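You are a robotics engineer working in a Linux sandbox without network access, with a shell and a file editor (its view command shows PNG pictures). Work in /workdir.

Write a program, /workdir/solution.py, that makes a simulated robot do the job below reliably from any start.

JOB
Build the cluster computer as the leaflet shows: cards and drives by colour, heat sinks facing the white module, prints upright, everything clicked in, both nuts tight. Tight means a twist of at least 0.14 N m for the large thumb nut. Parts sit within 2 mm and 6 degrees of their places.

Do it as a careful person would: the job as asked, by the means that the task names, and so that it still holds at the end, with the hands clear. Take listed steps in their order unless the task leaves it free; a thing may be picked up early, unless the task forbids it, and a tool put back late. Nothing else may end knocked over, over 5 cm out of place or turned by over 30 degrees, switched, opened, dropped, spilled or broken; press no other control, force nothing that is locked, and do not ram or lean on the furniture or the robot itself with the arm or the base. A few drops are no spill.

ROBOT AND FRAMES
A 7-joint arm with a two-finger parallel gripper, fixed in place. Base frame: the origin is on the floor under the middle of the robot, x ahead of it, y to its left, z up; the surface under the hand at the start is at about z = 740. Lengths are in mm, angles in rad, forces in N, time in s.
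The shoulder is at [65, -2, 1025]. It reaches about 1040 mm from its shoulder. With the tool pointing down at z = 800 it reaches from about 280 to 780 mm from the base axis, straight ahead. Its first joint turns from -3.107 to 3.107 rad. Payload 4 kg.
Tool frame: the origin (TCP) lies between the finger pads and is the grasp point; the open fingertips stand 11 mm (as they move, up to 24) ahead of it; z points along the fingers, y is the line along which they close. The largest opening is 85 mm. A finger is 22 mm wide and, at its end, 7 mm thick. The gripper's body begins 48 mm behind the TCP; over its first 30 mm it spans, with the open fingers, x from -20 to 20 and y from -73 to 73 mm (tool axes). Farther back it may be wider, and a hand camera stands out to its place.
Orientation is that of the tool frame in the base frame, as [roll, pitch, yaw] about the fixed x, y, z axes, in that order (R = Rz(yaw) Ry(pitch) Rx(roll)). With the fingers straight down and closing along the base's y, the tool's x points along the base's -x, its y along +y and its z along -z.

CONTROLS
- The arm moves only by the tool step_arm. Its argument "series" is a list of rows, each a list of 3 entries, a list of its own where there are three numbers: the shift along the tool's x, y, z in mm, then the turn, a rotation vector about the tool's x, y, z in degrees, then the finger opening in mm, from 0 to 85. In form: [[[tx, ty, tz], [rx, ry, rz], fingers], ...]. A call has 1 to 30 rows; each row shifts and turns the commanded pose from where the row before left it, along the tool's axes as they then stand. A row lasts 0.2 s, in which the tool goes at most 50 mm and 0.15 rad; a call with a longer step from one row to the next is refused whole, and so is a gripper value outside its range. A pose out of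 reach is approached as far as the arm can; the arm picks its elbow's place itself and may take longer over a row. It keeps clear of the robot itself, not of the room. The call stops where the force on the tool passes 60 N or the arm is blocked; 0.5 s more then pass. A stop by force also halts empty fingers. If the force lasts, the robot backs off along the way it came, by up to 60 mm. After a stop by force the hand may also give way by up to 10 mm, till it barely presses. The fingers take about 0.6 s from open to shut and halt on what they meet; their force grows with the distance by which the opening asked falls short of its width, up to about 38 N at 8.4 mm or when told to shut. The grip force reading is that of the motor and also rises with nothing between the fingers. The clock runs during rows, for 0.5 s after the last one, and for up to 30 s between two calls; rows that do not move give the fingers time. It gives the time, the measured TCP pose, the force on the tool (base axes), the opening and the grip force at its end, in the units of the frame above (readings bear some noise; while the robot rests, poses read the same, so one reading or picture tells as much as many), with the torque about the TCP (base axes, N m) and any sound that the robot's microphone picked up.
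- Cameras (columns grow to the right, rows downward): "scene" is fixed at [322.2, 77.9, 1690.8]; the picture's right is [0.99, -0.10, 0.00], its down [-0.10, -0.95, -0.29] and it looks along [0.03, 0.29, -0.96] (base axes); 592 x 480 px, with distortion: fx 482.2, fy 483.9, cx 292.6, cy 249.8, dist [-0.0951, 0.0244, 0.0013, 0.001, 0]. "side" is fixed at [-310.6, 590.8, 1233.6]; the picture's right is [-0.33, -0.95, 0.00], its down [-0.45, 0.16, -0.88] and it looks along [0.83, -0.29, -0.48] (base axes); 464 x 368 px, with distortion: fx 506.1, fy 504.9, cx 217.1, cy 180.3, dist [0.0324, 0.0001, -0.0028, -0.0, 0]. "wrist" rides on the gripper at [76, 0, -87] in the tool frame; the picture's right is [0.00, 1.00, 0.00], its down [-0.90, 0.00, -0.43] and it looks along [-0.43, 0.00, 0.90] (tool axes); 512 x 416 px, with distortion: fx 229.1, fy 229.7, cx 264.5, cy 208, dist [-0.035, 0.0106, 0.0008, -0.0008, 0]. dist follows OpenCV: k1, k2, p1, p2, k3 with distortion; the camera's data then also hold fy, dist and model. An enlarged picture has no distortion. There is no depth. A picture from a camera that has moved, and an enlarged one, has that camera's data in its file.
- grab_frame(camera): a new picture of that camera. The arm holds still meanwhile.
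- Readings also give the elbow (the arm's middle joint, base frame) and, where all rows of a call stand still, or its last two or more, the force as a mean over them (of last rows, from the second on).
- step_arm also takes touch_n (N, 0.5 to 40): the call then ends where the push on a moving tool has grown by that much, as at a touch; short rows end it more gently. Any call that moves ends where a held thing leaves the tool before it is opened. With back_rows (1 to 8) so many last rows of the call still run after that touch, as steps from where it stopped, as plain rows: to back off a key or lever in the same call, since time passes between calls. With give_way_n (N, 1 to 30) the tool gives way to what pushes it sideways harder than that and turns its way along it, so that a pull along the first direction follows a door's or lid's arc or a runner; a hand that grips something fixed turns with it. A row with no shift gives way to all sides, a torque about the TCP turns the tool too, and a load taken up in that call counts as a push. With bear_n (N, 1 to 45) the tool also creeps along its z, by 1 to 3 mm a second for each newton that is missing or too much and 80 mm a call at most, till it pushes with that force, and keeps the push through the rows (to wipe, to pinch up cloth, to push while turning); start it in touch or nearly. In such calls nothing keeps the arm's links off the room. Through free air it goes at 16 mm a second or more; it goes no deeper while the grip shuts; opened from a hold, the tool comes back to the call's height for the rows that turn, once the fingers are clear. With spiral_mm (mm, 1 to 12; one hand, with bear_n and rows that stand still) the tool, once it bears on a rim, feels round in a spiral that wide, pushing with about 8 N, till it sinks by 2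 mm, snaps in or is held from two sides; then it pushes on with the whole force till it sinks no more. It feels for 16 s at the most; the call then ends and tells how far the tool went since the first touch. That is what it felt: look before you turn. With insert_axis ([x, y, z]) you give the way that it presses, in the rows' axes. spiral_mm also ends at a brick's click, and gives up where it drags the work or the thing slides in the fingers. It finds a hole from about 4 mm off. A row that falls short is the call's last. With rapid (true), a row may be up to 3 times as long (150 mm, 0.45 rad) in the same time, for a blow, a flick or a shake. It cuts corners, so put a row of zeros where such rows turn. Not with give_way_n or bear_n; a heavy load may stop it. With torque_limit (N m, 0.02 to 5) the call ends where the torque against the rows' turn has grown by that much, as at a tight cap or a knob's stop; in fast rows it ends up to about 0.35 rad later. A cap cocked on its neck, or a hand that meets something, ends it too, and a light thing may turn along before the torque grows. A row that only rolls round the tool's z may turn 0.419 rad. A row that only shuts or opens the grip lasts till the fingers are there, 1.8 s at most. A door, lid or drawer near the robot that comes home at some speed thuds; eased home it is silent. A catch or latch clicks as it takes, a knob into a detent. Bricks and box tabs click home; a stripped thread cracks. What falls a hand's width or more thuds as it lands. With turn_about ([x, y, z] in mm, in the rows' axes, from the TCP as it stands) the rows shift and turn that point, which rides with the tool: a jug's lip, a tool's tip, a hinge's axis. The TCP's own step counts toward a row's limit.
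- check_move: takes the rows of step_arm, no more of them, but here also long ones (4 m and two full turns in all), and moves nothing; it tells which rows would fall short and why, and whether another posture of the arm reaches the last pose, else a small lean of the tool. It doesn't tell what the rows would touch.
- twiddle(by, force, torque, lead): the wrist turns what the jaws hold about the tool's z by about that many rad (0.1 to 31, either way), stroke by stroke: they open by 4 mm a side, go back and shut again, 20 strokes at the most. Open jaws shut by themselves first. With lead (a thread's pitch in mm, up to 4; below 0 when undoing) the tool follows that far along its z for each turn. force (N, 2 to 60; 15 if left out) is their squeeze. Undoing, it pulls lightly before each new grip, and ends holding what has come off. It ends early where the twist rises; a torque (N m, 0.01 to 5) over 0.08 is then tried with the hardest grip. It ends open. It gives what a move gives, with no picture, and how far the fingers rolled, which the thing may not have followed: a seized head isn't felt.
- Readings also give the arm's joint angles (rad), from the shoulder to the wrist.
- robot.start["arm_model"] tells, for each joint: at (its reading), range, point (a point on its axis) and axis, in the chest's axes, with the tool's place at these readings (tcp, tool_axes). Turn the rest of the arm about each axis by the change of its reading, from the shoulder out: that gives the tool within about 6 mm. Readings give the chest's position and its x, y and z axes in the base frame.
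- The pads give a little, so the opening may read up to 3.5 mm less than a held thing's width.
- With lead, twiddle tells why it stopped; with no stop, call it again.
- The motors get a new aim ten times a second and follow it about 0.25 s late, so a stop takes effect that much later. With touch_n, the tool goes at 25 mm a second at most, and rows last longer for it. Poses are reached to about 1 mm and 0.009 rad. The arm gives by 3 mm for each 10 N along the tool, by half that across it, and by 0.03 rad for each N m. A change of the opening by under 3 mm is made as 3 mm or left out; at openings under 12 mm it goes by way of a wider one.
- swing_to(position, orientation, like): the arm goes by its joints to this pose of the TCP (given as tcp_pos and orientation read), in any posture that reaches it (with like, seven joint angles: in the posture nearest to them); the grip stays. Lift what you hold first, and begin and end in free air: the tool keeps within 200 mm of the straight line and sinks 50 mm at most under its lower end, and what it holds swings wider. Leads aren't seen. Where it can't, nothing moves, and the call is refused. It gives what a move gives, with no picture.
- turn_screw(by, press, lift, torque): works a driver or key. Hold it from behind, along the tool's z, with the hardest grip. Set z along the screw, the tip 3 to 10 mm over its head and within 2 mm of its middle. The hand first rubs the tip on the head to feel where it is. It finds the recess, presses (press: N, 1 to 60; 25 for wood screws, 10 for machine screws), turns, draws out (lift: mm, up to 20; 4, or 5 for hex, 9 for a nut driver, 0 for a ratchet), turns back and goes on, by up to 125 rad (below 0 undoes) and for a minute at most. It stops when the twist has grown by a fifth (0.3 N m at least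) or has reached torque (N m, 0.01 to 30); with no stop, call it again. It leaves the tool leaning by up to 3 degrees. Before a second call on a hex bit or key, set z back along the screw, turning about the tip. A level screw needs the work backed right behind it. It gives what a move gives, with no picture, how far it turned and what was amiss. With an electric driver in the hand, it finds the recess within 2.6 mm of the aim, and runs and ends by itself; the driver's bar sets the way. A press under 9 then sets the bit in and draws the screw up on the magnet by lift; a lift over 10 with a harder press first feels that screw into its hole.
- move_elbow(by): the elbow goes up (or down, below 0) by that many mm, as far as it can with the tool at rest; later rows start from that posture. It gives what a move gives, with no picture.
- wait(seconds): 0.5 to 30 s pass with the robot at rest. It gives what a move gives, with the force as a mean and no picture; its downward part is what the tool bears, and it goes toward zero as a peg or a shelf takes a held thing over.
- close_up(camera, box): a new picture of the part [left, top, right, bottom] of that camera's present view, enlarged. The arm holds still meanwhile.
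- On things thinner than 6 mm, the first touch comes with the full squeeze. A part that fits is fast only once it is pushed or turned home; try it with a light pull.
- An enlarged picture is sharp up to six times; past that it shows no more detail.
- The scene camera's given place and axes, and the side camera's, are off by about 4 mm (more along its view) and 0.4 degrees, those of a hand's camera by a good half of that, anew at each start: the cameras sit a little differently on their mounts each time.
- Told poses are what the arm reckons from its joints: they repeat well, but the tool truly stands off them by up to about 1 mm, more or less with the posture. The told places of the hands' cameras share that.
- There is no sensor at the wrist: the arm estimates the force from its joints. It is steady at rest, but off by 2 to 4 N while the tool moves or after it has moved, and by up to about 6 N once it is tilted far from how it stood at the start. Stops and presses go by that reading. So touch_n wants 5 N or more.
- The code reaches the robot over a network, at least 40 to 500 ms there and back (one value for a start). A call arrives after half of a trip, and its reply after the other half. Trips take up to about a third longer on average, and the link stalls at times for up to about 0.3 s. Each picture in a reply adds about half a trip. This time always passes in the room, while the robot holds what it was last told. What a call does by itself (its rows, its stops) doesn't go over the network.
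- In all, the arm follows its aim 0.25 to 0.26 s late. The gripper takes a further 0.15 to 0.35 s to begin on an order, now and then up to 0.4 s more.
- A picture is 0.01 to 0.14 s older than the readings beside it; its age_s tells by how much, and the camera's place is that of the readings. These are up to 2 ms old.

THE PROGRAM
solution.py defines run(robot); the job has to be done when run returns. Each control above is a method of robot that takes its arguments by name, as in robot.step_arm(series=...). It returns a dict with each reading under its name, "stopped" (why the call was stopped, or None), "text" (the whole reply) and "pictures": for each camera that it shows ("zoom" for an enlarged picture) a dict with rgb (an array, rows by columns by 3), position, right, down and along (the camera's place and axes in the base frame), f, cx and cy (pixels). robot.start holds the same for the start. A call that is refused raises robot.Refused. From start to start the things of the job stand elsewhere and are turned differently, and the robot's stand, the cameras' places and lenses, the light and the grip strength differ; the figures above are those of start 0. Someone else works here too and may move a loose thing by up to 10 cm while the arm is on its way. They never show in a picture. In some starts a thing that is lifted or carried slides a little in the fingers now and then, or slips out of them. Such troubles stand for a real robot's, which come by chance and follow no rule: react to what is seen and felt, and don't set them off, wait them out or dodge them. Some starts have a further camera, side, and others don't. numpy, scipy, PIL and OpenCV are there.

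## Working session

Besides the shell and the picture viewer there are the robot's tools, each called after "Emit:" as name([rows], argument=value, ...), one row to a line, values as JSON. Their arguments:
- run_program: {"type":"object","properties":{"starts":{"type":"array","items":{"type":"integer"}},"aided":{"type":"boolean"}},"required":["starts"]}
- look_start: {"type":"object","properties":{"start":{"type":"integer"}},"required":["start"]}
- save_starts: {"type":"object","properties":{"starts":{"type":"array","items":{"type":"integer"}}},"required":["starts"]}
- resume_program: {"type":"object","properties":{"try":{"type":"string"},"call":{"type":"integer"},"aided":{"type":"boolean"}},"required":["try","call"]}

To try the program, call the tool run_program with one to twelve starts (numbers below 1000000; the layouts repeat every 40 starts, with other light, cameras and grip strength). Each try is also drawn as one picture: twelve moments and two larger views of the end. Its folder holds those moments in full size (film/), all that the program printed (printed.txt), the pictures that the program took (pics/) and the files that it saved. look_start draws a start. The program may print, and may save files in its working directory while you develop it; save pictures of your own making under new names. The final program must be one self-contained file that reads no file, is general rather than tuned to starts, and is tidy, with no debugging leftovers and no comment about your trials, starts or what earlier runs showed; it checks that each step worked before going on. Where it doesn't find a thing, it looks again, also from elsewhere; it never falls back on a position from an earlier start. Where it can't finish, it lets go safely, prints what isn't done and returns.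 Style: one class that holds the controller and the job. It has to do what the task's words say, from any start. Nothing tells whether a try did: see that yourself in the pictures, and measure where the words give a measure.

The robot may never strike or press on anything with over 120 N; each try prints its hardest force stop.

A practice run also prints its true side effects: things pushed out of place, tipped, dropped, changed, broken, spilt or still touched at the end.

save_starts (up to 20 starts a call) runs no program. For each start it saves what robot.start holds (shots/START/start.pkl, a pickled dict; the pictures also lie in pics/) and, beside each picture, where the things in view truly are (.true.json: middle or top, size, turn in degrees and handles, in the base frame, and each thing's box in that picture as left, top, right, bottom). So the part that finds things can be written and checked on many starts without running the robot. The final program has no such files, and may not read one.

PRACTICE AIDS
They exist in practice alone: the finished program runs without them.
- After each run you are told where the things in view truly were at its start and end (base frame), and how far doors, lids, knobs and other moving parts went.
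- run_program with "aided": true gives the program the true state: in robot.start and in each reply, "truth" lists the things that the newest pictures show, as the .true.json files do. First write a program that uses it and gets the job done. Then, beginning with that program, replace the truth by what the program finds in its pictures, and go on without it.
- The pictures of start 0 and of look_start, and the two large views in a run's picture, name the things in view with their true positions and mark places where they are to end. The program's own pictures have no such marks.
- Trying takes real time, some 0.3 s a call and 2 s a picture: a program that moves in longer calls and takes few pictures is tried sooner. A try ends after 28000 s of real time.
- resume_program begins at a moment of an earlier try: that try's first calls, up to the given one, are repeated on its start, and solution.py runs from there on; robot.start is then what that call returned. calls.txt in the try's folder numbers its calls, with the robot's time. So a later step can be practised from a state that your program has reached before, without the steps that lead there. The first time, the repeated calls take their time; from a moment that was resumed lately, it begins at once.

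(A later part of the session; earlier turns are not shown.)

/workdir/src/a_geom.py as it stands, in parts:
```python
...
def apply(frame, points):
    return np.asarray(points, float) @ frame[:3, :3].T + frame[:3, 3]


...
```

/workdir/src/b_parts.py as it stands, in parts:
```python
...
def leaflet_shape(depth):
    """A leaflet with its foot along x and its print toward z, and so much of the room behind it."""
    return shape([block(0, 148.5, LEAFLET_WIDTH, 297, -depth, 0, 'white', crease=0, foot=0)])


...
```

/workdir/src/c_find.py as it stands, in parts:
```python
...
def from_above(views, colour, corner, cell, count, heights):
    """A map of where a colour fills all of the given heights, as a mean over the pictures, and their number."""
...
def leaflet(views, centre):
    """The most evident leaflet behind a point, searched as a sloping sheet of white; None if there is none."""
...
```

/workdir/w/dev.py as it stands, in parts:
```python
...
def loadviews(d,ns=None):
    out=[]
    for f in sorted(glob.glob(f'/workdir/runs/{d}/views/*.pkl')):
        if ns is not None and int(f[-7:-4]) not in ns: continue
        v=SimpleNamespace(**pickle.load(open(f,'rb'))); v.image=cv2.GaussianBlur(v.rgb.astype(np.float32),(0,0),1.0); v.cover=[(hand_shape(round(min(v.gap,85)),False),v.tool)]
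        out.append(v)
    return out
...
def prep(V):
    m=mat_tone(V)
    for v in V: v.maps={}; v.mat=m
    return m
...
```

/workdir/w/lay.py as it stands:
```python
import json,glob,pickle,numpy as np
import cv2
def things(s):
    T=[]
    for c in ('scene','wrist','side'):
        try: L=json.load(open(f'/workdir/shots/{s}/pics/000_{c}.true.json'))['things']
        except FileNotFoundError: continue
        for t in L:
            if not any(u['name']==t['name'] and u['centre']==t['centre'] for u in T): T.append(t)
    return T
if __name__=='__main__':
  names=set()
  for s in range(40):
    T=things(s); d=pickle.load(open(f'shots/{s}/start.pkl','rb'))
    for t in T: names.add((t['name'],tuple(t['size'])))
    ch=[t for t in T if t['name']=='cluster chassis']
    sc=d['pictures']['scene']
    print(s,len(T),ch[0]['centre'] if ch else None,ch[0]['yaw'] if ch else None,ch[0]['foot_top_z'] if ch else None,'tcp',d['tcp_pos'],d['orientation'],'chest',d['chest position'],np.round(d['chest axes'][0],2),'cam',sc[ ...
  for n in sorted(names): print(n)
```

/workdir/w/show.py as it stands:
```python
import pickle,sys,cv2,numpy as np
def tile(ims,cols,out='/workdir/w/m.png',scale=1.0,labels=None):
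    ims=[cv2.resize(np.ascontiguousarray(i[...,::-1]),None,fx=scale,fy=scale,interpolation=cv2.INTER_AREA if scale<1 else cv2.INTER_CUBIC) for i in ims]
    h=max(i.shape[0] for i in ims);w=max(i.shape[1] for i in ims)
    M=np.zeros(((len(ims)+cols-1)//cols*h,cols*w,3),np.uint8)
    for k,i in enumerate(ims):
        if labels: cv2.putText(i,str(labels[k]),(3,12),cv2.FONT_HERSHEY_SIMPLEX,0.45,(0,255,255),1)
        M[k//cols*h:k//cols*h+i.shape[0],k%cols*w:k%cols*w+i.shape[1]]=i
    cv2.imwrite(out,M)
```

View /workdir/w/m.png

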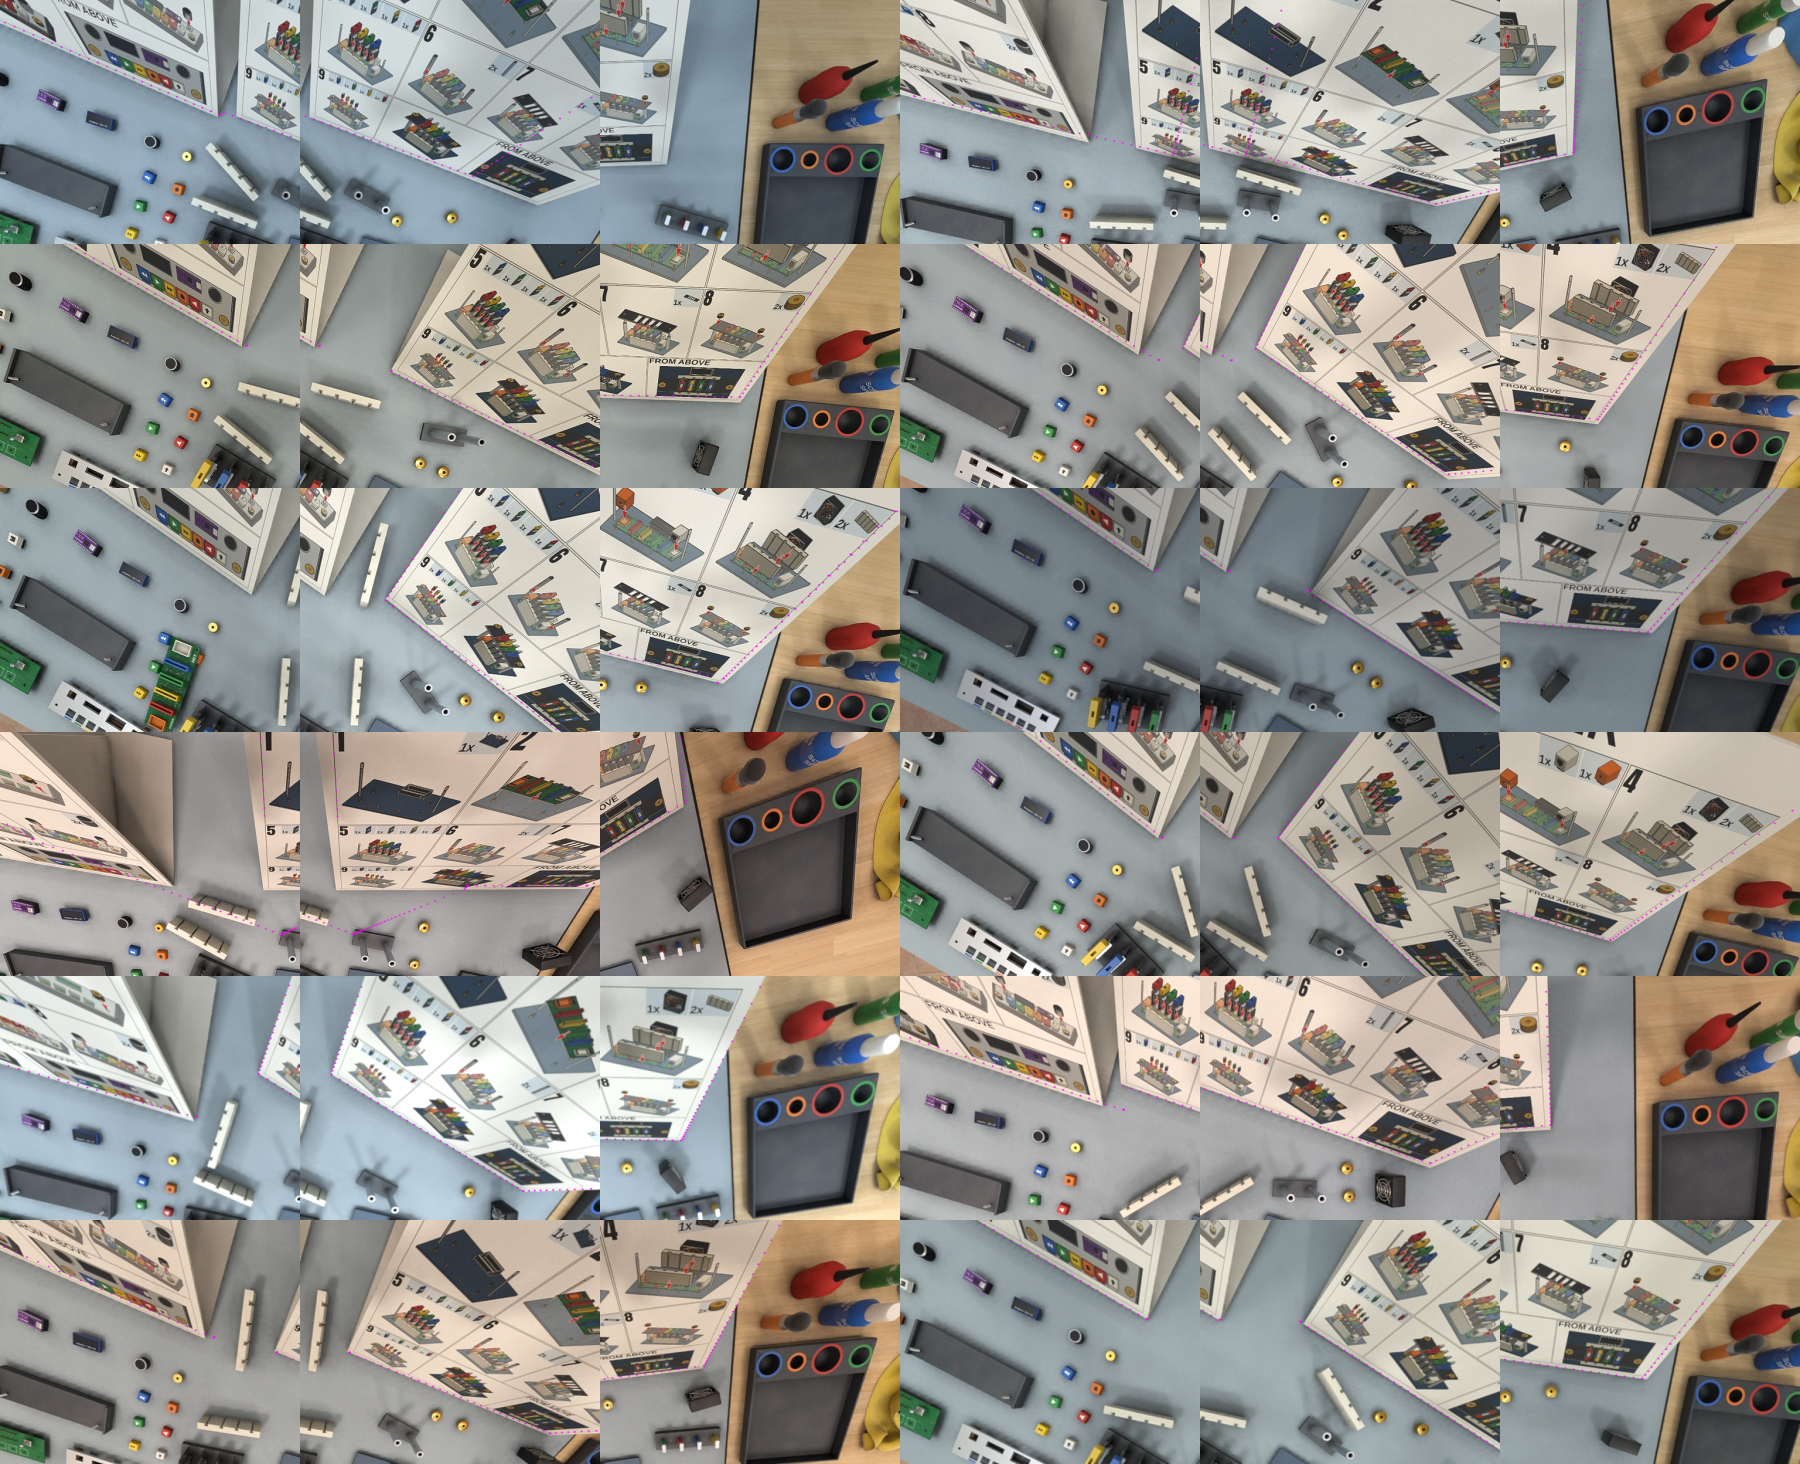

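```bash
cd /workdir; cat > w/t5.py <<'E'
exec(open('/workdir/w/dev.py').read())
ims=[]
for d in ('021_start174','021_start182'):
    V=loadviews(d,range(7,15)); prep(V); ch=V[0].chassis; c=apply(ch,(0,20,0))
    r=leaflet(V,c)
    for k in range(2):
        for h in (8,30,70,130):
            w,s=from_above(V,'white',c[:2]-780,6.,260,[740+h]); m,_=from_above(V,'mat',c[:2]-780,6.,260,[740+h])
            ims.append((np.dstack([w,s.clip(0,1)*0.25,m])[::-1]*255).astype(np.uint8))
        if k==0:
            for v in V: v.cover.append((leaflet_shape(3),r[0])); del v.maps['open']
tile(ims,4,scale=1.3)
E
python3 w/t5.py
```

```text
(no output)
```

View /workdir/w/m.png

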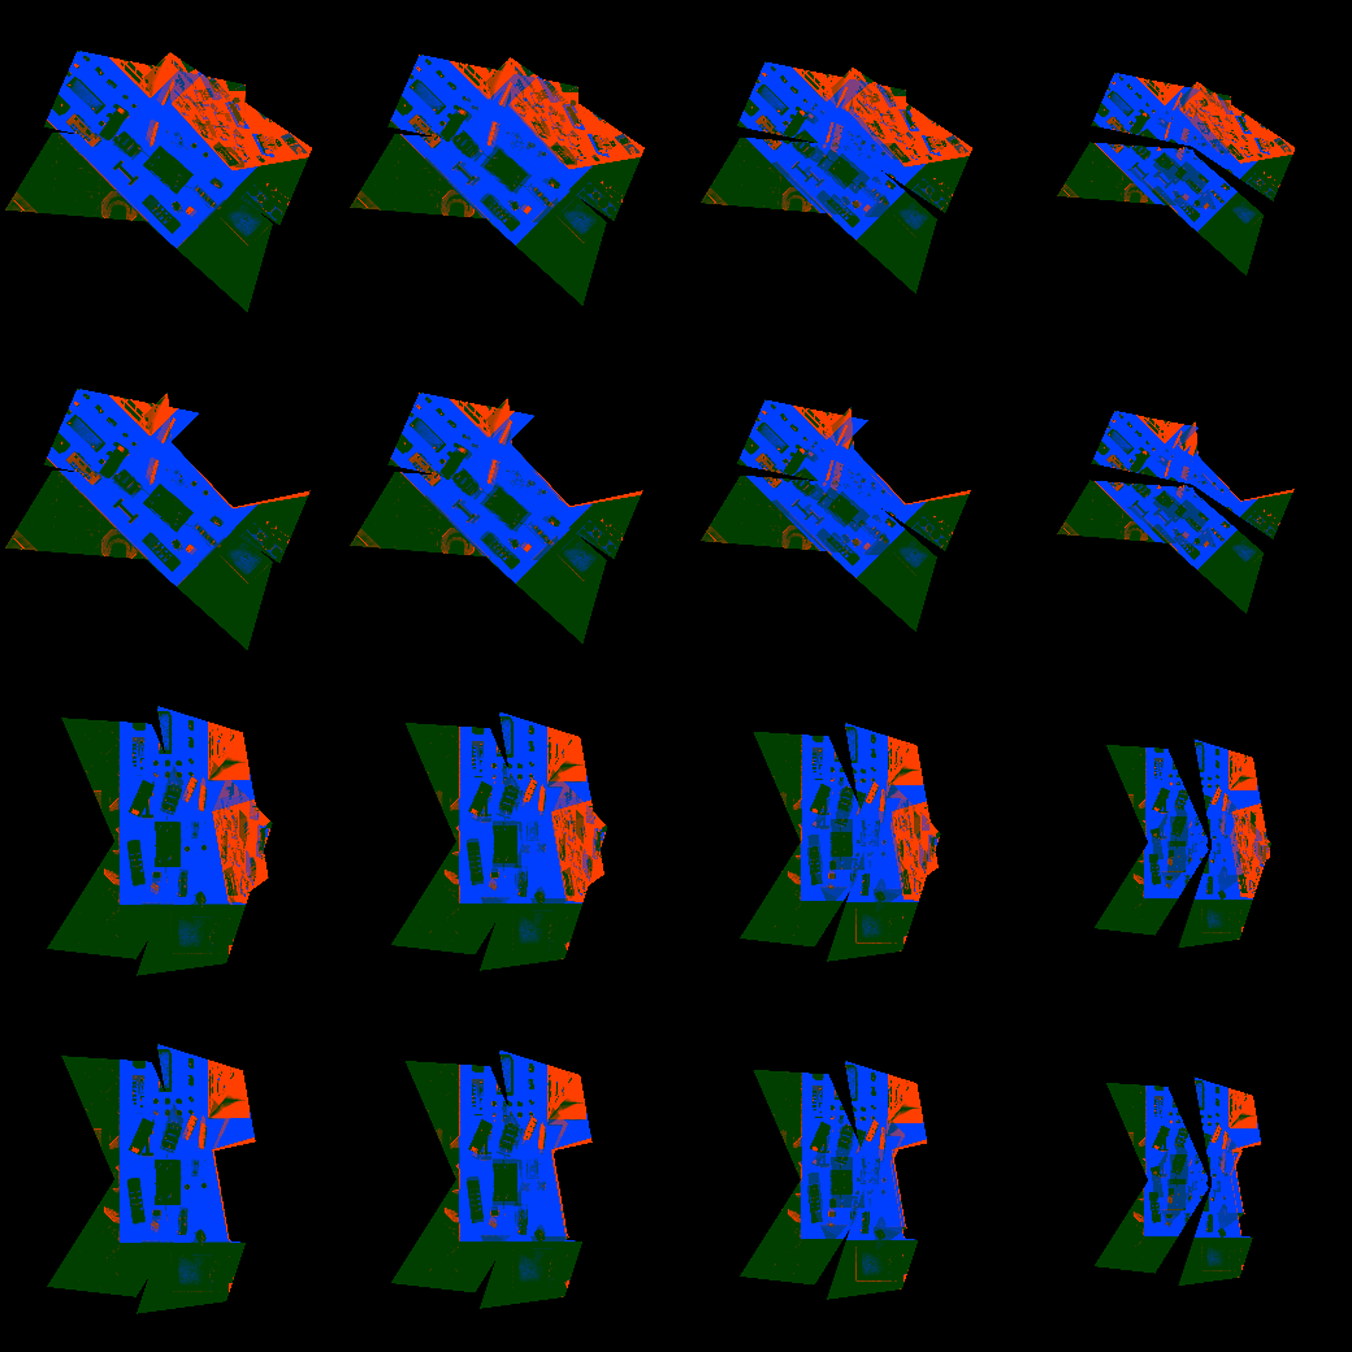

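```bash
cd /workdir && ls && wc -l src/*.py w/*.py && cat src/a_geom.py
```

```text
pics
runs
shots
solution.py
src
start0
w
  414 src/a_geom.py
  143 src/b_parts.py
  215 src/c_find.py
  394 src/d_job.py
   27 w/ba.py
   11 w/ba2.py
   45 w/base.py
   55 w/base2.py
   19 w/crop.py
    5 w/data.py
  104 w/dev.py
  102 w/devlog.py
   19 w/lay.py
   21 w/lay2.py
    7 w/m_chassis.py
   28 w/m_parts.py
   17 w/mont.py
    9 w/show.py
   14 w/t1.py
   26 w/t2.py
   11 w/t3.py
    7 w/t4.py
   12 w/t5.py
    7 w/tc.py
   18 w/td.py
   13 w/tl.py
   12 w/tp.py
 1755 total
"""Builds the cluster computer of the leaflet, guided by the wrist camera."""
from functools import lru_cache
from types import SimpleNamespace

import cv2
import numpy as np
from numpy.linalg import inv
from scipy.spatial.transform import Rotation

X, Y, Z = np.eye(3)


# ---------------------------------------------------------------- poses (4 x 4 matrices, mm)

def pose(at=(0, 0, 0), turn=(0, 0, 0)):
    """A pose from a place and a rotation vector or matrix."""
    out = np.eye(4)
    turn = np.asarray(turn, float)
    out[:3, :3] = turn if turn.ndim == 2 else cv2.Rodrigues(turn)[0]
    out[:3, 3] = at
    return out


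def apply(frame, points):
    return np.asarray(points, float) @ frame[:3, :3].T + frame[:3, 3]


def offset(frame, other):
    """Shift and rotation vector that lead from one pose to another, in the axes of the first."""
    step = inv(frame) @ other
    return np.r_[step[:3, 3], Rotation.from_matrix(step[:3, :3]).as_rotvec()]


def moved(frame, step):
    return frame @ pose(step[:3], step[3:])


def raised(frame, height):
    return pose(height * Z) @ frame


def heading(frame):
    return np.arctan2(frame[1, 0], frame[0, 0])


def wrap(angle):
    return (angle + np.pi) % (2 * np.pi) - np.pi


def pointing_down(at, yaw, pitch=0.0):
    """A tool pose with the fingers down and the camera's side toward yaw."""
    return pose(at, yaw * Z) @ pose(turn=np.pi * X) @ pose(turn=pitch * Y)


def norm(vectors):
    return np.linalg.norm(vectors, axis=-1)


def unit(vectors):
    return vectors / np.maximum(norm(vectors), 1e-9)[..., None]


# ---------------------------------------------------------------- shapes
# An edge is an array of samples: place, the normals of its two faces, rounding, and its weight
# where it is an outline and where it is a crease.

def edge(places, first, second, rounding=0.0, outline=1.0, crease=1.0):
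    out = np.empty((len(places), 12))
    out[:, :3], out[:, 3:6], out[:, 6:9] = places, first, second
    out[:, 9:] = rounding, outline, crease
    return out


def line(start, end, first, second, rounding=0.0, outline=1.0, crease=1.0, spacing=2.0):
    start, end = np.asarray(start, float), np.asarray(end, float)
    length = norm(end - start)
    margin = min(0.8 + rounding, 0.35 * length) / length
    shares = np.linspace(margin, 1 - margin, int(np.clip(length / spacing, 2, 30)))
    return edge(start + shares[:, None] * (end - start), first, second, rounding, outline, crease)


def ring(centre, radius, face=Z, wall=1.0, rounding=0.0, crease=1.0):
    """A circle on a level face; wall is 1 round a peg and -1 in a hole."""
    angles = np.linspace(0, 2 * np.pi, int(np.clip(6 * radius, 12, 40)), endpoint=False)
    out = np.c_[np.cos(angles), np.sin(angles), 0 * angles]
    return edge(centre + radius * out, face, wall * out, rounding, 1.0, crease)


def window(centre, width, depth, weight=1.0):
    """The rim of a rectangular opening or print in a top face."""
    centre, a, b = np.asarray(centre, float), width / 2 * X, depth / 2 * Y
    return np.vstack([line(centre + s * out - along, centre + s * out + along, Z, -s * unit(out), 0, weight, weight)
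                      for out, along in ((a, b), (b, a)) for s in (-1, 1)])


def block(x, y, width, depth, bottom, top, colour=None, rounding=0.0, crease=1.0, foot=1.0, outline=1.0):
    """A box; foot weighs the edges of its underside."""
    centre, half = np.array([x, y, (bottom + top) / 2]), np.array([width, depth, top - bottom]) / 2
    edges = []
    for i, j, k in ((0, 1, 2), (0, 2, 1), (1, 2, 0)):
        for first in (-np.eye(3)[i], np.eye(3)[i]):
            for second in (-np.eye(3)[j], np.eye(3)[j]):
                middle, along = centre + (first + second) * half, np.eye(3)[k] * half
                edges.append(line(middle - along, middle + along, first, second, rounding,
                                  foot if second[2] < 0 else outline, crease))
    signs = np.array([(a, b, c) for a in (-1, 1) for b in (-1, 1) for c in (-1, 1)])
    return SimpleNamespace(centre=centre, half=half, round=False, colour=colour, edges=np.vstack(edges),
                           rounding=rounding, corners=centre + signs * half)


def peg(x, y, diameter, bottom, top, colour=None, crease=1.0, foot=1.0, outline=1.0, rounding=0.0):
    """An upright cylinder."""
    radius = diameter / 2
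    rims = [ring(np.array([x, y, top]), radius, Z, 1.0, rounding, crease),
            ring(np.array([x, y, bottom]), radius, -Z, 1.0, rounding, crease)]
    rims[0][:, 10], rims[1][:, 10] = outline, foot
    sides = []
    for first in (-X, X):
        for second in (-Y, Y):
            corner = np.array([x, y, 0]) + radius * (first + second)
            side = line(corner + bottom * Z, corner + top * Z, first, second, 0, outline, 0)
            side[:, 9] = radius
            sides.append(side)
    return SimpleNamespace(centre=np.array([x, y, (bottom + top) / 2]), round=True, colour=colour,
                           half=np.array([radius, radius, (top - bottom) / 2]), edges=np.vstack(rims + sides),
                           rounding=rounding, corners=np.vstack(rims)[:, :3])


def shape(solids, marks=()):
    """A rigid thing: its solids, and the further edges on their faces."""
    corners = np.vstack([solid.corners for solid in solids])
    middle = (corners.min(0) + corners.max(0)) / 2
    return SimpleNamespace(solids=solids, marks=list(marks), corners=corners, middle=middle,
                           radius=norm(corners - middle).max(),
                           edges=np.vstack([solid.edges for solid in solids] + list(marks)),
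                           skin=np.vstack([corners] + [skin(solid) for solid in solids]))


def joined(things):
    """Placed shapes as one; they may be turned only by half turns about the upright."""
    def carried(edges, at):
        return np.c_[apply(at, edges[:, :3]), edges[:, 3:6] @ at[:3, :3].T, edges[:, 6:9] @ at[:3, :3].T, edges[:, 9:]]

    solids = [SimpleNamespace(**{**vars(solid), 'centre': apply(at, solid.centre), 'corners': apply(at, solid.corners),
                                 'edges': carried(solid.edges, at)}) for thing, at in things for solid in thing.solids]
    return shape(solids, [carried(mark, at) for thing, at in things for mark in thing.marks])


def skin(solid):
    """Points along a solid's edges."""
    points = solid.edges[:, :3].copy()
    if solid.round:
        points[:, :2] = solid.centre[:2] + solid.half[0] * unit(points[:, :2] - solid.centre[:2])
    return points[::2]


def hidden(points, eye, solids, own=False):
    """Which points lie behind solids as seen from the eye; own solids spare the points on their surface."""
    ray = eye - points
    ray = np.where(abs(ray) < 1e-6, 1e-6, ray)
    out = np.zeros(len(points), bool)
    for solid in solids:
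        start = points - solid.centre
        half = np.maximum(solid.half + (-0.3 - 0.45 * solid.rounding if own else 0.3), 0.05)
        low, high = (-half - start) / ray, (half - start) / ray
        enter, leave = np.minimum(low, high).max(1).clip(0), np.maximum(low, high).min(1)
        hit = enter < np.minimum(leave, 1)
        if solid.round:
            nearest = np.clip(-(start * ray)[:, :2].sum(1) / (ray[:, :2] ** 2).sum(1), enter, leave)
            hit &= norm((start + nearest[:, None] * ray)[:, :2]) < half[0]
        out |= hit
    return out


def distance(points, solids):
    """How far the nearest of the points is from the solids; below zero inside one."""
    least = np.inf
    for solid in solids:
        out = abs(points - solid.centre)
        if solid.round:
            out = np.c_[norm(out[:, :2]), out[:, 2]] - solid.half[1:]
        else:
            out = out - solid.half
        least = min(least, (norm(out.clip(0)) + out.max(1).clip(None, 0)).min(initial=np.inf))
    return least


def clearance(thing, at, others, enough=15.0):
    """The room between a shape and other placed shapes, up to what is enough."""
    least = enough
    for other, frame in others:
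        for (one, two, step) in ((other, thing, inv(at) @ frame), (thing, other, inv(frame) @ at)):
            if distance(apply(step, one.middle)[None], two.solids) > one.radius + least:
                break
            points = apply(step, one.skin)
            near = (points > two.corners.min(0) - least) & (points < two.corners.max(0) + least)
            least = min(least, distance(points[near.all(1)], two.solids))
    return least


# ---------------------------------------------------------------- the robot

SHOULDER = np.array([60.0, 0.0, 1025.0])
UPPER_ARM, FOREARM, HAND = 420.7, 314.5, 309.5
REACH = 726.0
CAMERA_MOUNT = np.array([76.0, 0.0, -87.0])


def finger_reach(gap):
    """How far the fingertips stand ahead of the TCP at an opening."""
    return np.sqrt(57.5 ** 2 - (gap / 2 - 5.6) ** 2) - 33.3


@lru_cache(None)
def hand_shape(gap, whole=True):
    """The gripper in the tool frame, with or without the wrist and its cameras."""
    tip = finger_reach(gap)
    solids = [block(0, 0, 74, 76, -100, -65)]
    for side in (-1, 1):
        solids += [block(0, side * (gap / 2 + 3.75), 22, 7.5, tip - 38, tip - 3),
                   block(0, side * (gap / 2 + 3.75), 17, 7.5, tip - 3, tip),
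                   block(0, side * (gap / 2 + 7), 14, 14, tip - 38, tip - 9),
                   block(0, side * (gap / 2 + 12), 28, 22, tip - 60, tip - 38),
                   block(0, side * (gap / 4 + 41), 22, gap / 2 + 22, -96, tip - 56)]
        for share in (0.2, 0.5, 0.8):
            y, z = 13 + share * (gap / 2 - 5.6), -84 + share * (tip + 33)
            solids.append(block(0, side * y, 39, 9 + gap / 10, z - 11, z + 13))
    if whole:
        solids += [block(66, 0, 48, 28, -102, -73), block(-47, 0, 20, 40, -112, -74),
                   block(48, 0, 60, 92, -170, -122), peg(0, 0, 84, -HAND, -78)]
    return shape(solids)


def bearing(point):
    """The direction in which a point lies from the shoulder."""
    return np.arctan2(point[1] - SHOULDER[1], point[0] - SHOULDER[0])


def posture(tool):
    """A tool pose as the wrist's bearing and radius, the TCP's height, the lean and the twist of the hand."""
    wrist = apply(tool, -HAND * Z)
    turned = pose(turn=-bearing(wrist) * Z) @ tool
    tip = unit(np.cross(-Z, turned[:3, 2])) * lean(tool)
    return np.array([bearing(wrist), norm((wrist - SHOULDER)[:2]), tool[2, 3], tip[0], tip[1],
                     heading(pose(turn=-tip) @ turned)])


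def from_posture(values):
    direction, radius, height, tip_x, tip_y, twist = values
    tool = pose(turn=direction * Z) @ pose(turn=(tip_x, tip_y, 0)) @ pointing_down((0, 0, 0), twist)
    tool[:3, 3] = apply(pose(SHOULDER, direction * Z), radius * X) + HAND * tool[:3, 2]
    tool[2, 3] = height
    return tool


def lean(tool):
    return np.arccos(np.clip(-tool[2, 2], -1, 1))


def in_reach(tool, twist=2.8):
    """Whether the arm, with its elbow up, can take this pose."""
    wrist = apply(tool, -HAND * Z) - SHOULDER
    span = norm(wrist)
    if not 250 < span < REACH or norm(wrist[:2]) < 200 or abs(posture(tool)[5]) > twist:
        return False
    bend = np.arccos((FOREARM ** 2 + span ** 2 - UPPER_ARM ** 2) / (2 * FOREARM * span))
    slope = np.arcsin(wrist[2] / span) - bend
    forearm = np.r_[np.cos(slope) * unit(wrist[:2]), np.sin(slope)]
    return forearm @ tool[:3, 2] > np.cos(1.95)


def drawn_in(tool):
    """The pose, brought toward the shoulder as far as the arm's length demands."""
    values = posture(tool)
    rise = apply(tool, -HAND * Z)[2] - SHOULDER[2]
    values[1] = min(values[1], np.sqrt((REACH - 2) ** 2 - rise ** 2))
    return from_posture(values)


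def leaned(tool, about, spare=2.0):
    """The pose, tipped outward about a point as far as the arm's length demands."""
    axis = unit(np.cross(about - SHOULDER, Z))
    for angle in np.radians(np.arange(0, 50)):
        tipped = pose(about, angle * axis) @ pose(-about) @ tool
        if norm(apply(tipped, -HAND * Z) - SHOULDER) < REACH - spare:
            break
    return tipped


def path(start, goal, stride, twist=0.0):
    """Poses that lead from one tool pose to another, swinging round the shoulder and within the wrist's turn.

    twist tells roughly how the wrist is wound at the start.
    """
    first, last = posture(start), posture(goal)
    first[5] = twist + wrap(first[5] - twist)
    swing = abs(last - first)
    count = max(1, int(np.ceil(max(norm(goal[:3, 3] - start[:3, 3]) / stride,
                                   (abs((last - first)[[0, 5]].sum()) + norm(swing[3:5])) / 0.14))))
    while True:
        poses = [from_posture(first + share * (last - first)) for share in np.linspace(0, 1, count + 1)]
        steps = np.array([offset(a, b) for a, b in zip(poses, poses[1:])])
        if norm(steps[:, :3]).max() < 49 and norm(steps[:, 3:]).max() < 0.148:
            return poses[1:]
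        count += 1


# ---------------------------------------------------------------- fitting shapes to pictures

def project(view, points):
    local = apply(inv(view.camera), points)
    return view.centre + view.f * local[..., :2] / np.maximum(local[..., 2:], 1.0)


def sample(image, pixels):
    """The image's values at an array of pixels, n by m by 2."""
    pixels = pixels.astype(np.float32)
    return cv2.remap(image, pixels[..., 0], pixels[..., 1], cv2.INTER_LINEAR, borderMode=cv2.BORDER_REPLICATE)


def in_sight(points, at, view, others):
    """The numbers of those points, given in a frame, that the picture shows past other placed shapes."""
    pixel = project(view, apply(at, points))
    keep = np.flatnonzero(((pixel > 4) & (pixel < np.array(view.image.shape[1::-1]) - 5)).all(1))
    for other, frame in list(others) + view.cover:
        there, eye = apply(inv(frame) @ at, points[keep]), apply(inv(frame), view.camera[:3, 3])
        near = np.flatnonzero(norm(np.cross(other.middle - eye, unit(there - eye))) < other.radius + 1)
        if len(near):
            keep = np.delete(keep, near[hidden(there[near], eye, other.solids)])
    return keep


def edges_in_view(thing, at, view, others=()):
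    """The visible samples of a shape's edges: places and directions in its frame, weights, and their numbers."""
    eye = apply(inv(at), view.camera[:3, 3])
    place, first, second = thing.edges[:, :3], thing.edges[:, 3:6], thing.edges[:, 6:9]
    rounding, outline, crease = thing.edges[:, 9:].T
    axis = place - rounding[:, None] * (first + second)
    ray = unit(eye - axis)
    a, b = (ray * first).sum(1), (ray * second).sum(1)
    both = (a > 0) & (b > 0)
    out = np.where(both[:, None], first + second, abs(b)[:, None] * first + abs(a)[:, None] * second)
    place = axis + rounding[:, None] * unit(out)
    weight = np.where(both, crease, outline) * (np.maximum(a, b) > 0.04)
    keep = np.flatnonzero(weight > 0)
    keep = keep[in_sight(place[keep], at, view, others)]
    keep = keep[~hidden(place[keep], eye, thing.solids, own=True)]
    return place[keep], np.cross(first[keep], second[keep]), weight[keep], keep


def edge_search(thing, at, view, others, reach):
    """For each visible edge sample, the steps of colour found across it within reach (mm)."""
    place, along, weight, number = edges_in_view(thing, at, view, others)
    if len(place) < 4:
        return None
    points = apply(at, place)
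    pixel = project(view, points)
    run = unit(project(view, apply(at, place + 0.1 * along)) - pixel)
    across = np.c_[-run[:, 1], run[:, 0]]
    scale = view.f / apply(inv(view.camera), points)[:, 2]
    span = int(min(reach * np.median(scale), 60)) + 4
    steps = np.arange(-span, span + 1.0)
    grid = pixel[:, None] + steps[None, :, None] * across[:, None]
    profile = sum(sample(view.image, grid + shift * run[:, None]) for shift in (-1.5, 0, 1.5)) / 3
    slope = norm(profile[:, 2:] - profile[:, :-2])
    left, middle, right = slope[:, :-2], slope[:, 1:-1], slope[:, 2:]
    peak = (middle > left) & (middle >= right)
    where = steps[2:-2] + 0.5 * (left - right) / np.minimum(left - 2 * middle + right, -1e-9)
    contrast = middle / (profile[:, 2:-2].mean(2) + 25)
    strength = peak * np.clip((contrast - 0.015) / 0.08, 0, 1) * np.sqrt(middle / slope.max(1, keepdims=True).clip(1e-6))
    return SimpleNamespace(view=view, place=place, pixel=pixel, across=across, scale=scale, weight=weight,
                           where=where * peak, strength=strength, number=number)


def edge_errors(found, at, width):
    """Each sample's distance (mm) to the step that it most likely belongs to, and the trust in that."""
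    shift = ((project(found.view, apply(at, found.place)) - found.pixel) * found.across).sum(1)
    error = (found.where - shift[:, None]) / found.scale[:, None]
    width = np.maximum(width, 0.8 / found.scale)[:, None]
    likely = found.strength * np.exp(-0.5 * (error / width) ** 2)
    total = likely.sum(1)
    return (likely * error).sum(1) / (total + 1e-9), found.weight * total / (total + 0.15)


def edge_slopes(found, at, frame):
    """How each sample moves across its edge (mm) with a small shift and turn in the axes of a frame."""
    local = apply(inv(found.view.camera) @ at, found.place)
    push = np.c_[found.across, -(found.across * local[:, :2]).sum(1) / local[:, 2]]
    push = push @ (inv(found.view.camera) @ frame)[:3, :3]
    return np.c_[push, np.cross(apply(inv(frame) @ at, found.place), push)]


def fit(thing, at, views, others, spread, frame=None, widths=(2.0, 1.0, 0.5, 0.3)):
    """Brings a shape's edges onto those of the pictures, and tells what share of them is seen there.

    spread is how far the pose may be off: shifts and turns in the axes of frame, or of the shape itself.
    """
    frame = at if frame is None else frame
    rest, step, stiffness = inv(frame) @ at, np.zeros(6), np.diag(np.asarray(spread, float) ** -2)
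    for width in widths:
        searches = [edge_search(thing, at, view, others, 3 * width) for view in views]
        searches = [found for found in searches if found]
        for _ in range(4):
            normal, pull, seen, expected = stiffness.copy(), -stiffness @ step, 0.0, 0.0
            for found in searches:
                error, trust = edge_errors(found, at, width)
                slopes = edge_slopes(found, at, frame @ pose(step[:3]))
                weighted = slopes.T * trust * 0.05 / width / widths[-1]
                normal += weighted @ slopes
                pull += weighted @ error
                seen, expected = seen + trust.sum(), expected + found.weight.sum()
            step += np.linalg.solve(normal, pull)
            at = moved(frame, step) @ rest
    return SimpleNamespace(at=at, step=step, support=seen / (expected + 5), seen=seen)
```

```bash
cd /workdir && cat src/b_parts.py
```

```text
# ---------------------------------------------------------------- the kit
# The chassis frame lies on the table midway between the two rods, with y toward the fan's pocket.
# A part's frame lies in the middle of its underside, with the axes that it has once it is built in.

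SLOTS = {'red': -39, 'yellow': -13, 'green': 13, 'blue': 39}
LEAFLET_WIDTH = 420.0
STANDOFFS = ((-74, -23), (-74, 23), (74, -23), (58, 23))


def chassis_shape():
    solids = [block(0, 10, 204, 120, 4, 10, 'navy', rounding=0.8, crease=0.5, foot=0.3),
              block(0, 56, 57, 26.6, 10, 21, 'black', crease=0.3)]
    for side in (-1, 1):
        solids += [peg(side * 90, 0, 4.5, 10, 86, crease=0), peg(side * 90, 0, 5, 86, 98, None, 0, 0, rounding=1.2)]
        solids += [peg(side * 26, y, 3.8, 10, 23, crease=0, rounding=1) for y in (-36, 36)]
    for x, y in STANDOFFS:
        solids += [peg(x, y, 6.6, 10, 16), peg(x, y, 2.7, 16, 22, crease=0, rounding=1.2)]
    return shape(solids, [window((35.9, -45.5, 10), 48.6, 3.3), window((0, 56, 21), 53, 23, 0.5)])


def backplane_shape():
    solids = [block(0, 0, 160, 56, 0, 1.6, 'board', crease=0.3, foot=0.5)]
    marks = [ring(np.array([x, y, 1.6]), 1.6, Z, -1) for x, y in STANDOFFS]
    for colour, x in SLOTS.items():
        solids.append(block(x, 0, 9, 46, 1.6, 13, colour, crease=0.5))
        marks.append(window((x, 0, 13), 4, 42.5, 0.5))
    for colour, x in (('orange', -66), ('white', 66)):
        solids.append(block(x, 0, 19, 31, 1.6, 8, colour, crease=0.5))
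        marks.append(window((x, 0, 8), 16, 28, 0.5))
    return shape(solids, marks)


def module_shape(colour):
    return shape([block(0, 0, 22, 34, 6, 28, colour, rounding=0.8, crease=0.6),
                  block(0, 0, 14, 26, 0, 6, crease=0, foot=0.3, outline=0.3)])


def guide_shape():
    marks = []
    for x in SLOTS.values():
        marks.append(line((x - 3.2, 1.5, 41), (x + 3.2, 1.5, 41), Z, Y))
        for side in (-1, 1):
            marks += [line((x + side * 3.2, 6, 41), (x + side * 3.2, 1.5, 41), Z, -side * X),
                      line((x + side * 1.3, 6, 0), (x + side * 1.3, 6, 38), Y, -side * X, 0, 0.5, 0.5, spacing=4)]
    return shape([block(0, 0, 108, 12, 0, 41, 'white', crease=0.7, foot=0.5)], marks)


def fan_shape():
    body = block(0, 0, 50, 20, 0, 50, 'black', crease=0.1, foot=0.6)
    along_y = (body.edges[:, 4] == 0) & (body.edges[:, 7] == 0)
    body.edges[along_y, 9], body.edges[along_y, 11], body.rounding = 4.0, 0.0, 4.0
    return shape([body])


def card_shape(colour):
    return shape([block(0, 0, 12, 44, 60, 76, colour, rounding=1.5, crease=0.3),
                  block(0, 0, 1.6, 64, 9.5, 60, 'black', crease=0),
                  block(0, 0, 1.6, 40, 0, 9.5, crease=0),
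                  block(5.4, 0, 9.2, 34, 17, 47, crease=0.3, foot=0.3, outline=0.3)],
                 [window((0, 0, 76), 4.5, 10)])


def pillar_shape():
    return shape([peg(0, 0, 12, 0, 74, 'grey', foot=0.4)], [ring(np.array([0, 0, 72.8]), 2.8, Z, -1)])


def plate_shape():
    marks = [window((x, 0, 4), 15, 47) for x in SLOTS.values()]
    marks += [ring(np.array([x, 0, 4]), 2.75, Z, -1) for x in (-90, 90)]
    return shape([block(0, 0, 202, 58, 0, 4, 'black', crease=0.2)], marks)


def nut_shape():
    return shape([peg(0, 0, 20, 1.7, 11.9, 'gold', rounding=0.8)], [ring(np.array([0, 0, 11.9]), 2.87, Z, -1)])


def drive_shape(colour):
    return shape([block(0, 0, 8, 17, 7, 31, colour, rounding=1.5, crease=0.1),
                  block(0, 0, 8, 17, 31, 35, rounding=1.5, crease=0.3),
                  block(0, 0, 3.5, 9, 0, 7, crease=0, foot=0.3, outline=0.3)])


def leaflet_shape(depth):
    """A leaflet with its foot along x and its print toward z, and so much of the room behind it."""
    return shape([block(0, 148.5, LEAFLET_WIDTH, 297, -depth, 0, 'white', crease=0, foot=0)])


def holds(width, tips, slides=(0,), pitches=(0, 10, 20, 30, 45, 60), yaw=0.0, cost=0.0):
    """Ways to take a part across a width, as tool poses in its frame, with the fingertips at the height tips."""
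    return [SimpleNamespace(tool=pose(turn=(yaw + side) * Z) @ pointing_down((slide, 0, tips), 0, np.radians(pitch))
                            @ pose(-finger_reach(width) * Z),
                            width=width, cost=cost + abs(pitch) / 30 + abs(slide) / 40)
            for side in (0, np.pi) for slide in {*slides, *(-value for value in slides)}
            for pitch in {*pitches, *(-value for value in pitches)}]


def model(name, body, key, stand=0.0, turns=1, shade=None):
    """What there is to know for finding a thing.

    key is the patch of colour that it is searched by, stand its height over the table where it is laid
    out, and turns the number of ways round in which it is the same. shade lists points that look darker
    than those half a turn away.
    """
    return SimpleNamespace(name=name, kind=name.split()[-1], shape=body, key=key, stand=stand, turns=turns,
                           shade=shade, at=None)


def kit():
    """The parts in the leaflet's order; entry is the height over its seat where a part meets the first rim."""
    parts = []

    def add(part, seat, entry, ways, turned=False):
        vars(part).update(seat=pose(seat, np.pi * turned * Z), entry=entry, holds=ways, done=False)
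        parts.append(part)

    body = backplane_shape()
    add(model('backplane', body, body.solids[2], 11), (0, 0, 15.5), 7, holds(56, -2.5, (0, 8, 48), (0, 8)))
    text = np.array([(x, y, 28) for x in (-7, -6, -5, -4, 4, 5, 6, 7) for y in np.arange(-12, -6.5, 0.5)])
    for colour, x in (('white', 67), ('orange', -67)):
        add(model(f'{colour} module', module_shape(colour), block(0, 0, 22, 34, 27, 28, colour), shade=text),
            (x, 0, 17.7), 6, holds(34, 12) + holds(22, 12, yaw=np.pi / 2, cost=1.0))
    notches = np.array([(x + step, 4, 41) for x in SLOTS.values() for step in (-2, -1, 0, 1, 2)])
    for y in (36, -36):
        add(model('guide', guide_shape(), block(0, 0, 108, 12, 35, 41, 'white'), shade=notches),
            (0, y, 9.4), 13, holds(12, 24, (0, 18, 36)), turned=y > 0)
    add(model('fan', fan_shape(), block(0, 0, 48, 20, 44, 50, 'black'), turns=2),
        (0, 56, 9), 30, holds(50, 28, yaw=np.pi / 2) + holds(20, 42, cost=3.0))
    for colour, x in SLOTS.items():
        body = card_shape(colour)
        add(model(f'{colour} card', body, body.solids[0], 4), (x, 0, 20.5), 21, holds(44, 61.5))
    for x in (-90, 90):
        add(model('pillar', pillar_shape(), peg(0, 0, 5.6, 73, 74, 'black'), 8, 12), (x, 0, 9.2), 89, holds(12, 54))
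    body = plate_shape()
    add(model('plate', body, body.solids[0], 12, 2), (0, 0, 83.3), 15, holds(58, -2.5, (0, 26, 60), (0, 8)))
    for x in (-90, 90):
        body = nut_shape()
        add(model('nut', body, body.solids[0], turns=12), (x, 0, 87.3), 11, holds(20, 2.5, pitches=(0,)))
    for colour, x in SLOTS.items():
        add(model(f'{colour} drive', drive_shape(colour), block(0, 0, 8, 17, 34, 35, 'silver'), 5, 2),
            (x, 0, 89), 8, holds(17, 20))
    return parts
```

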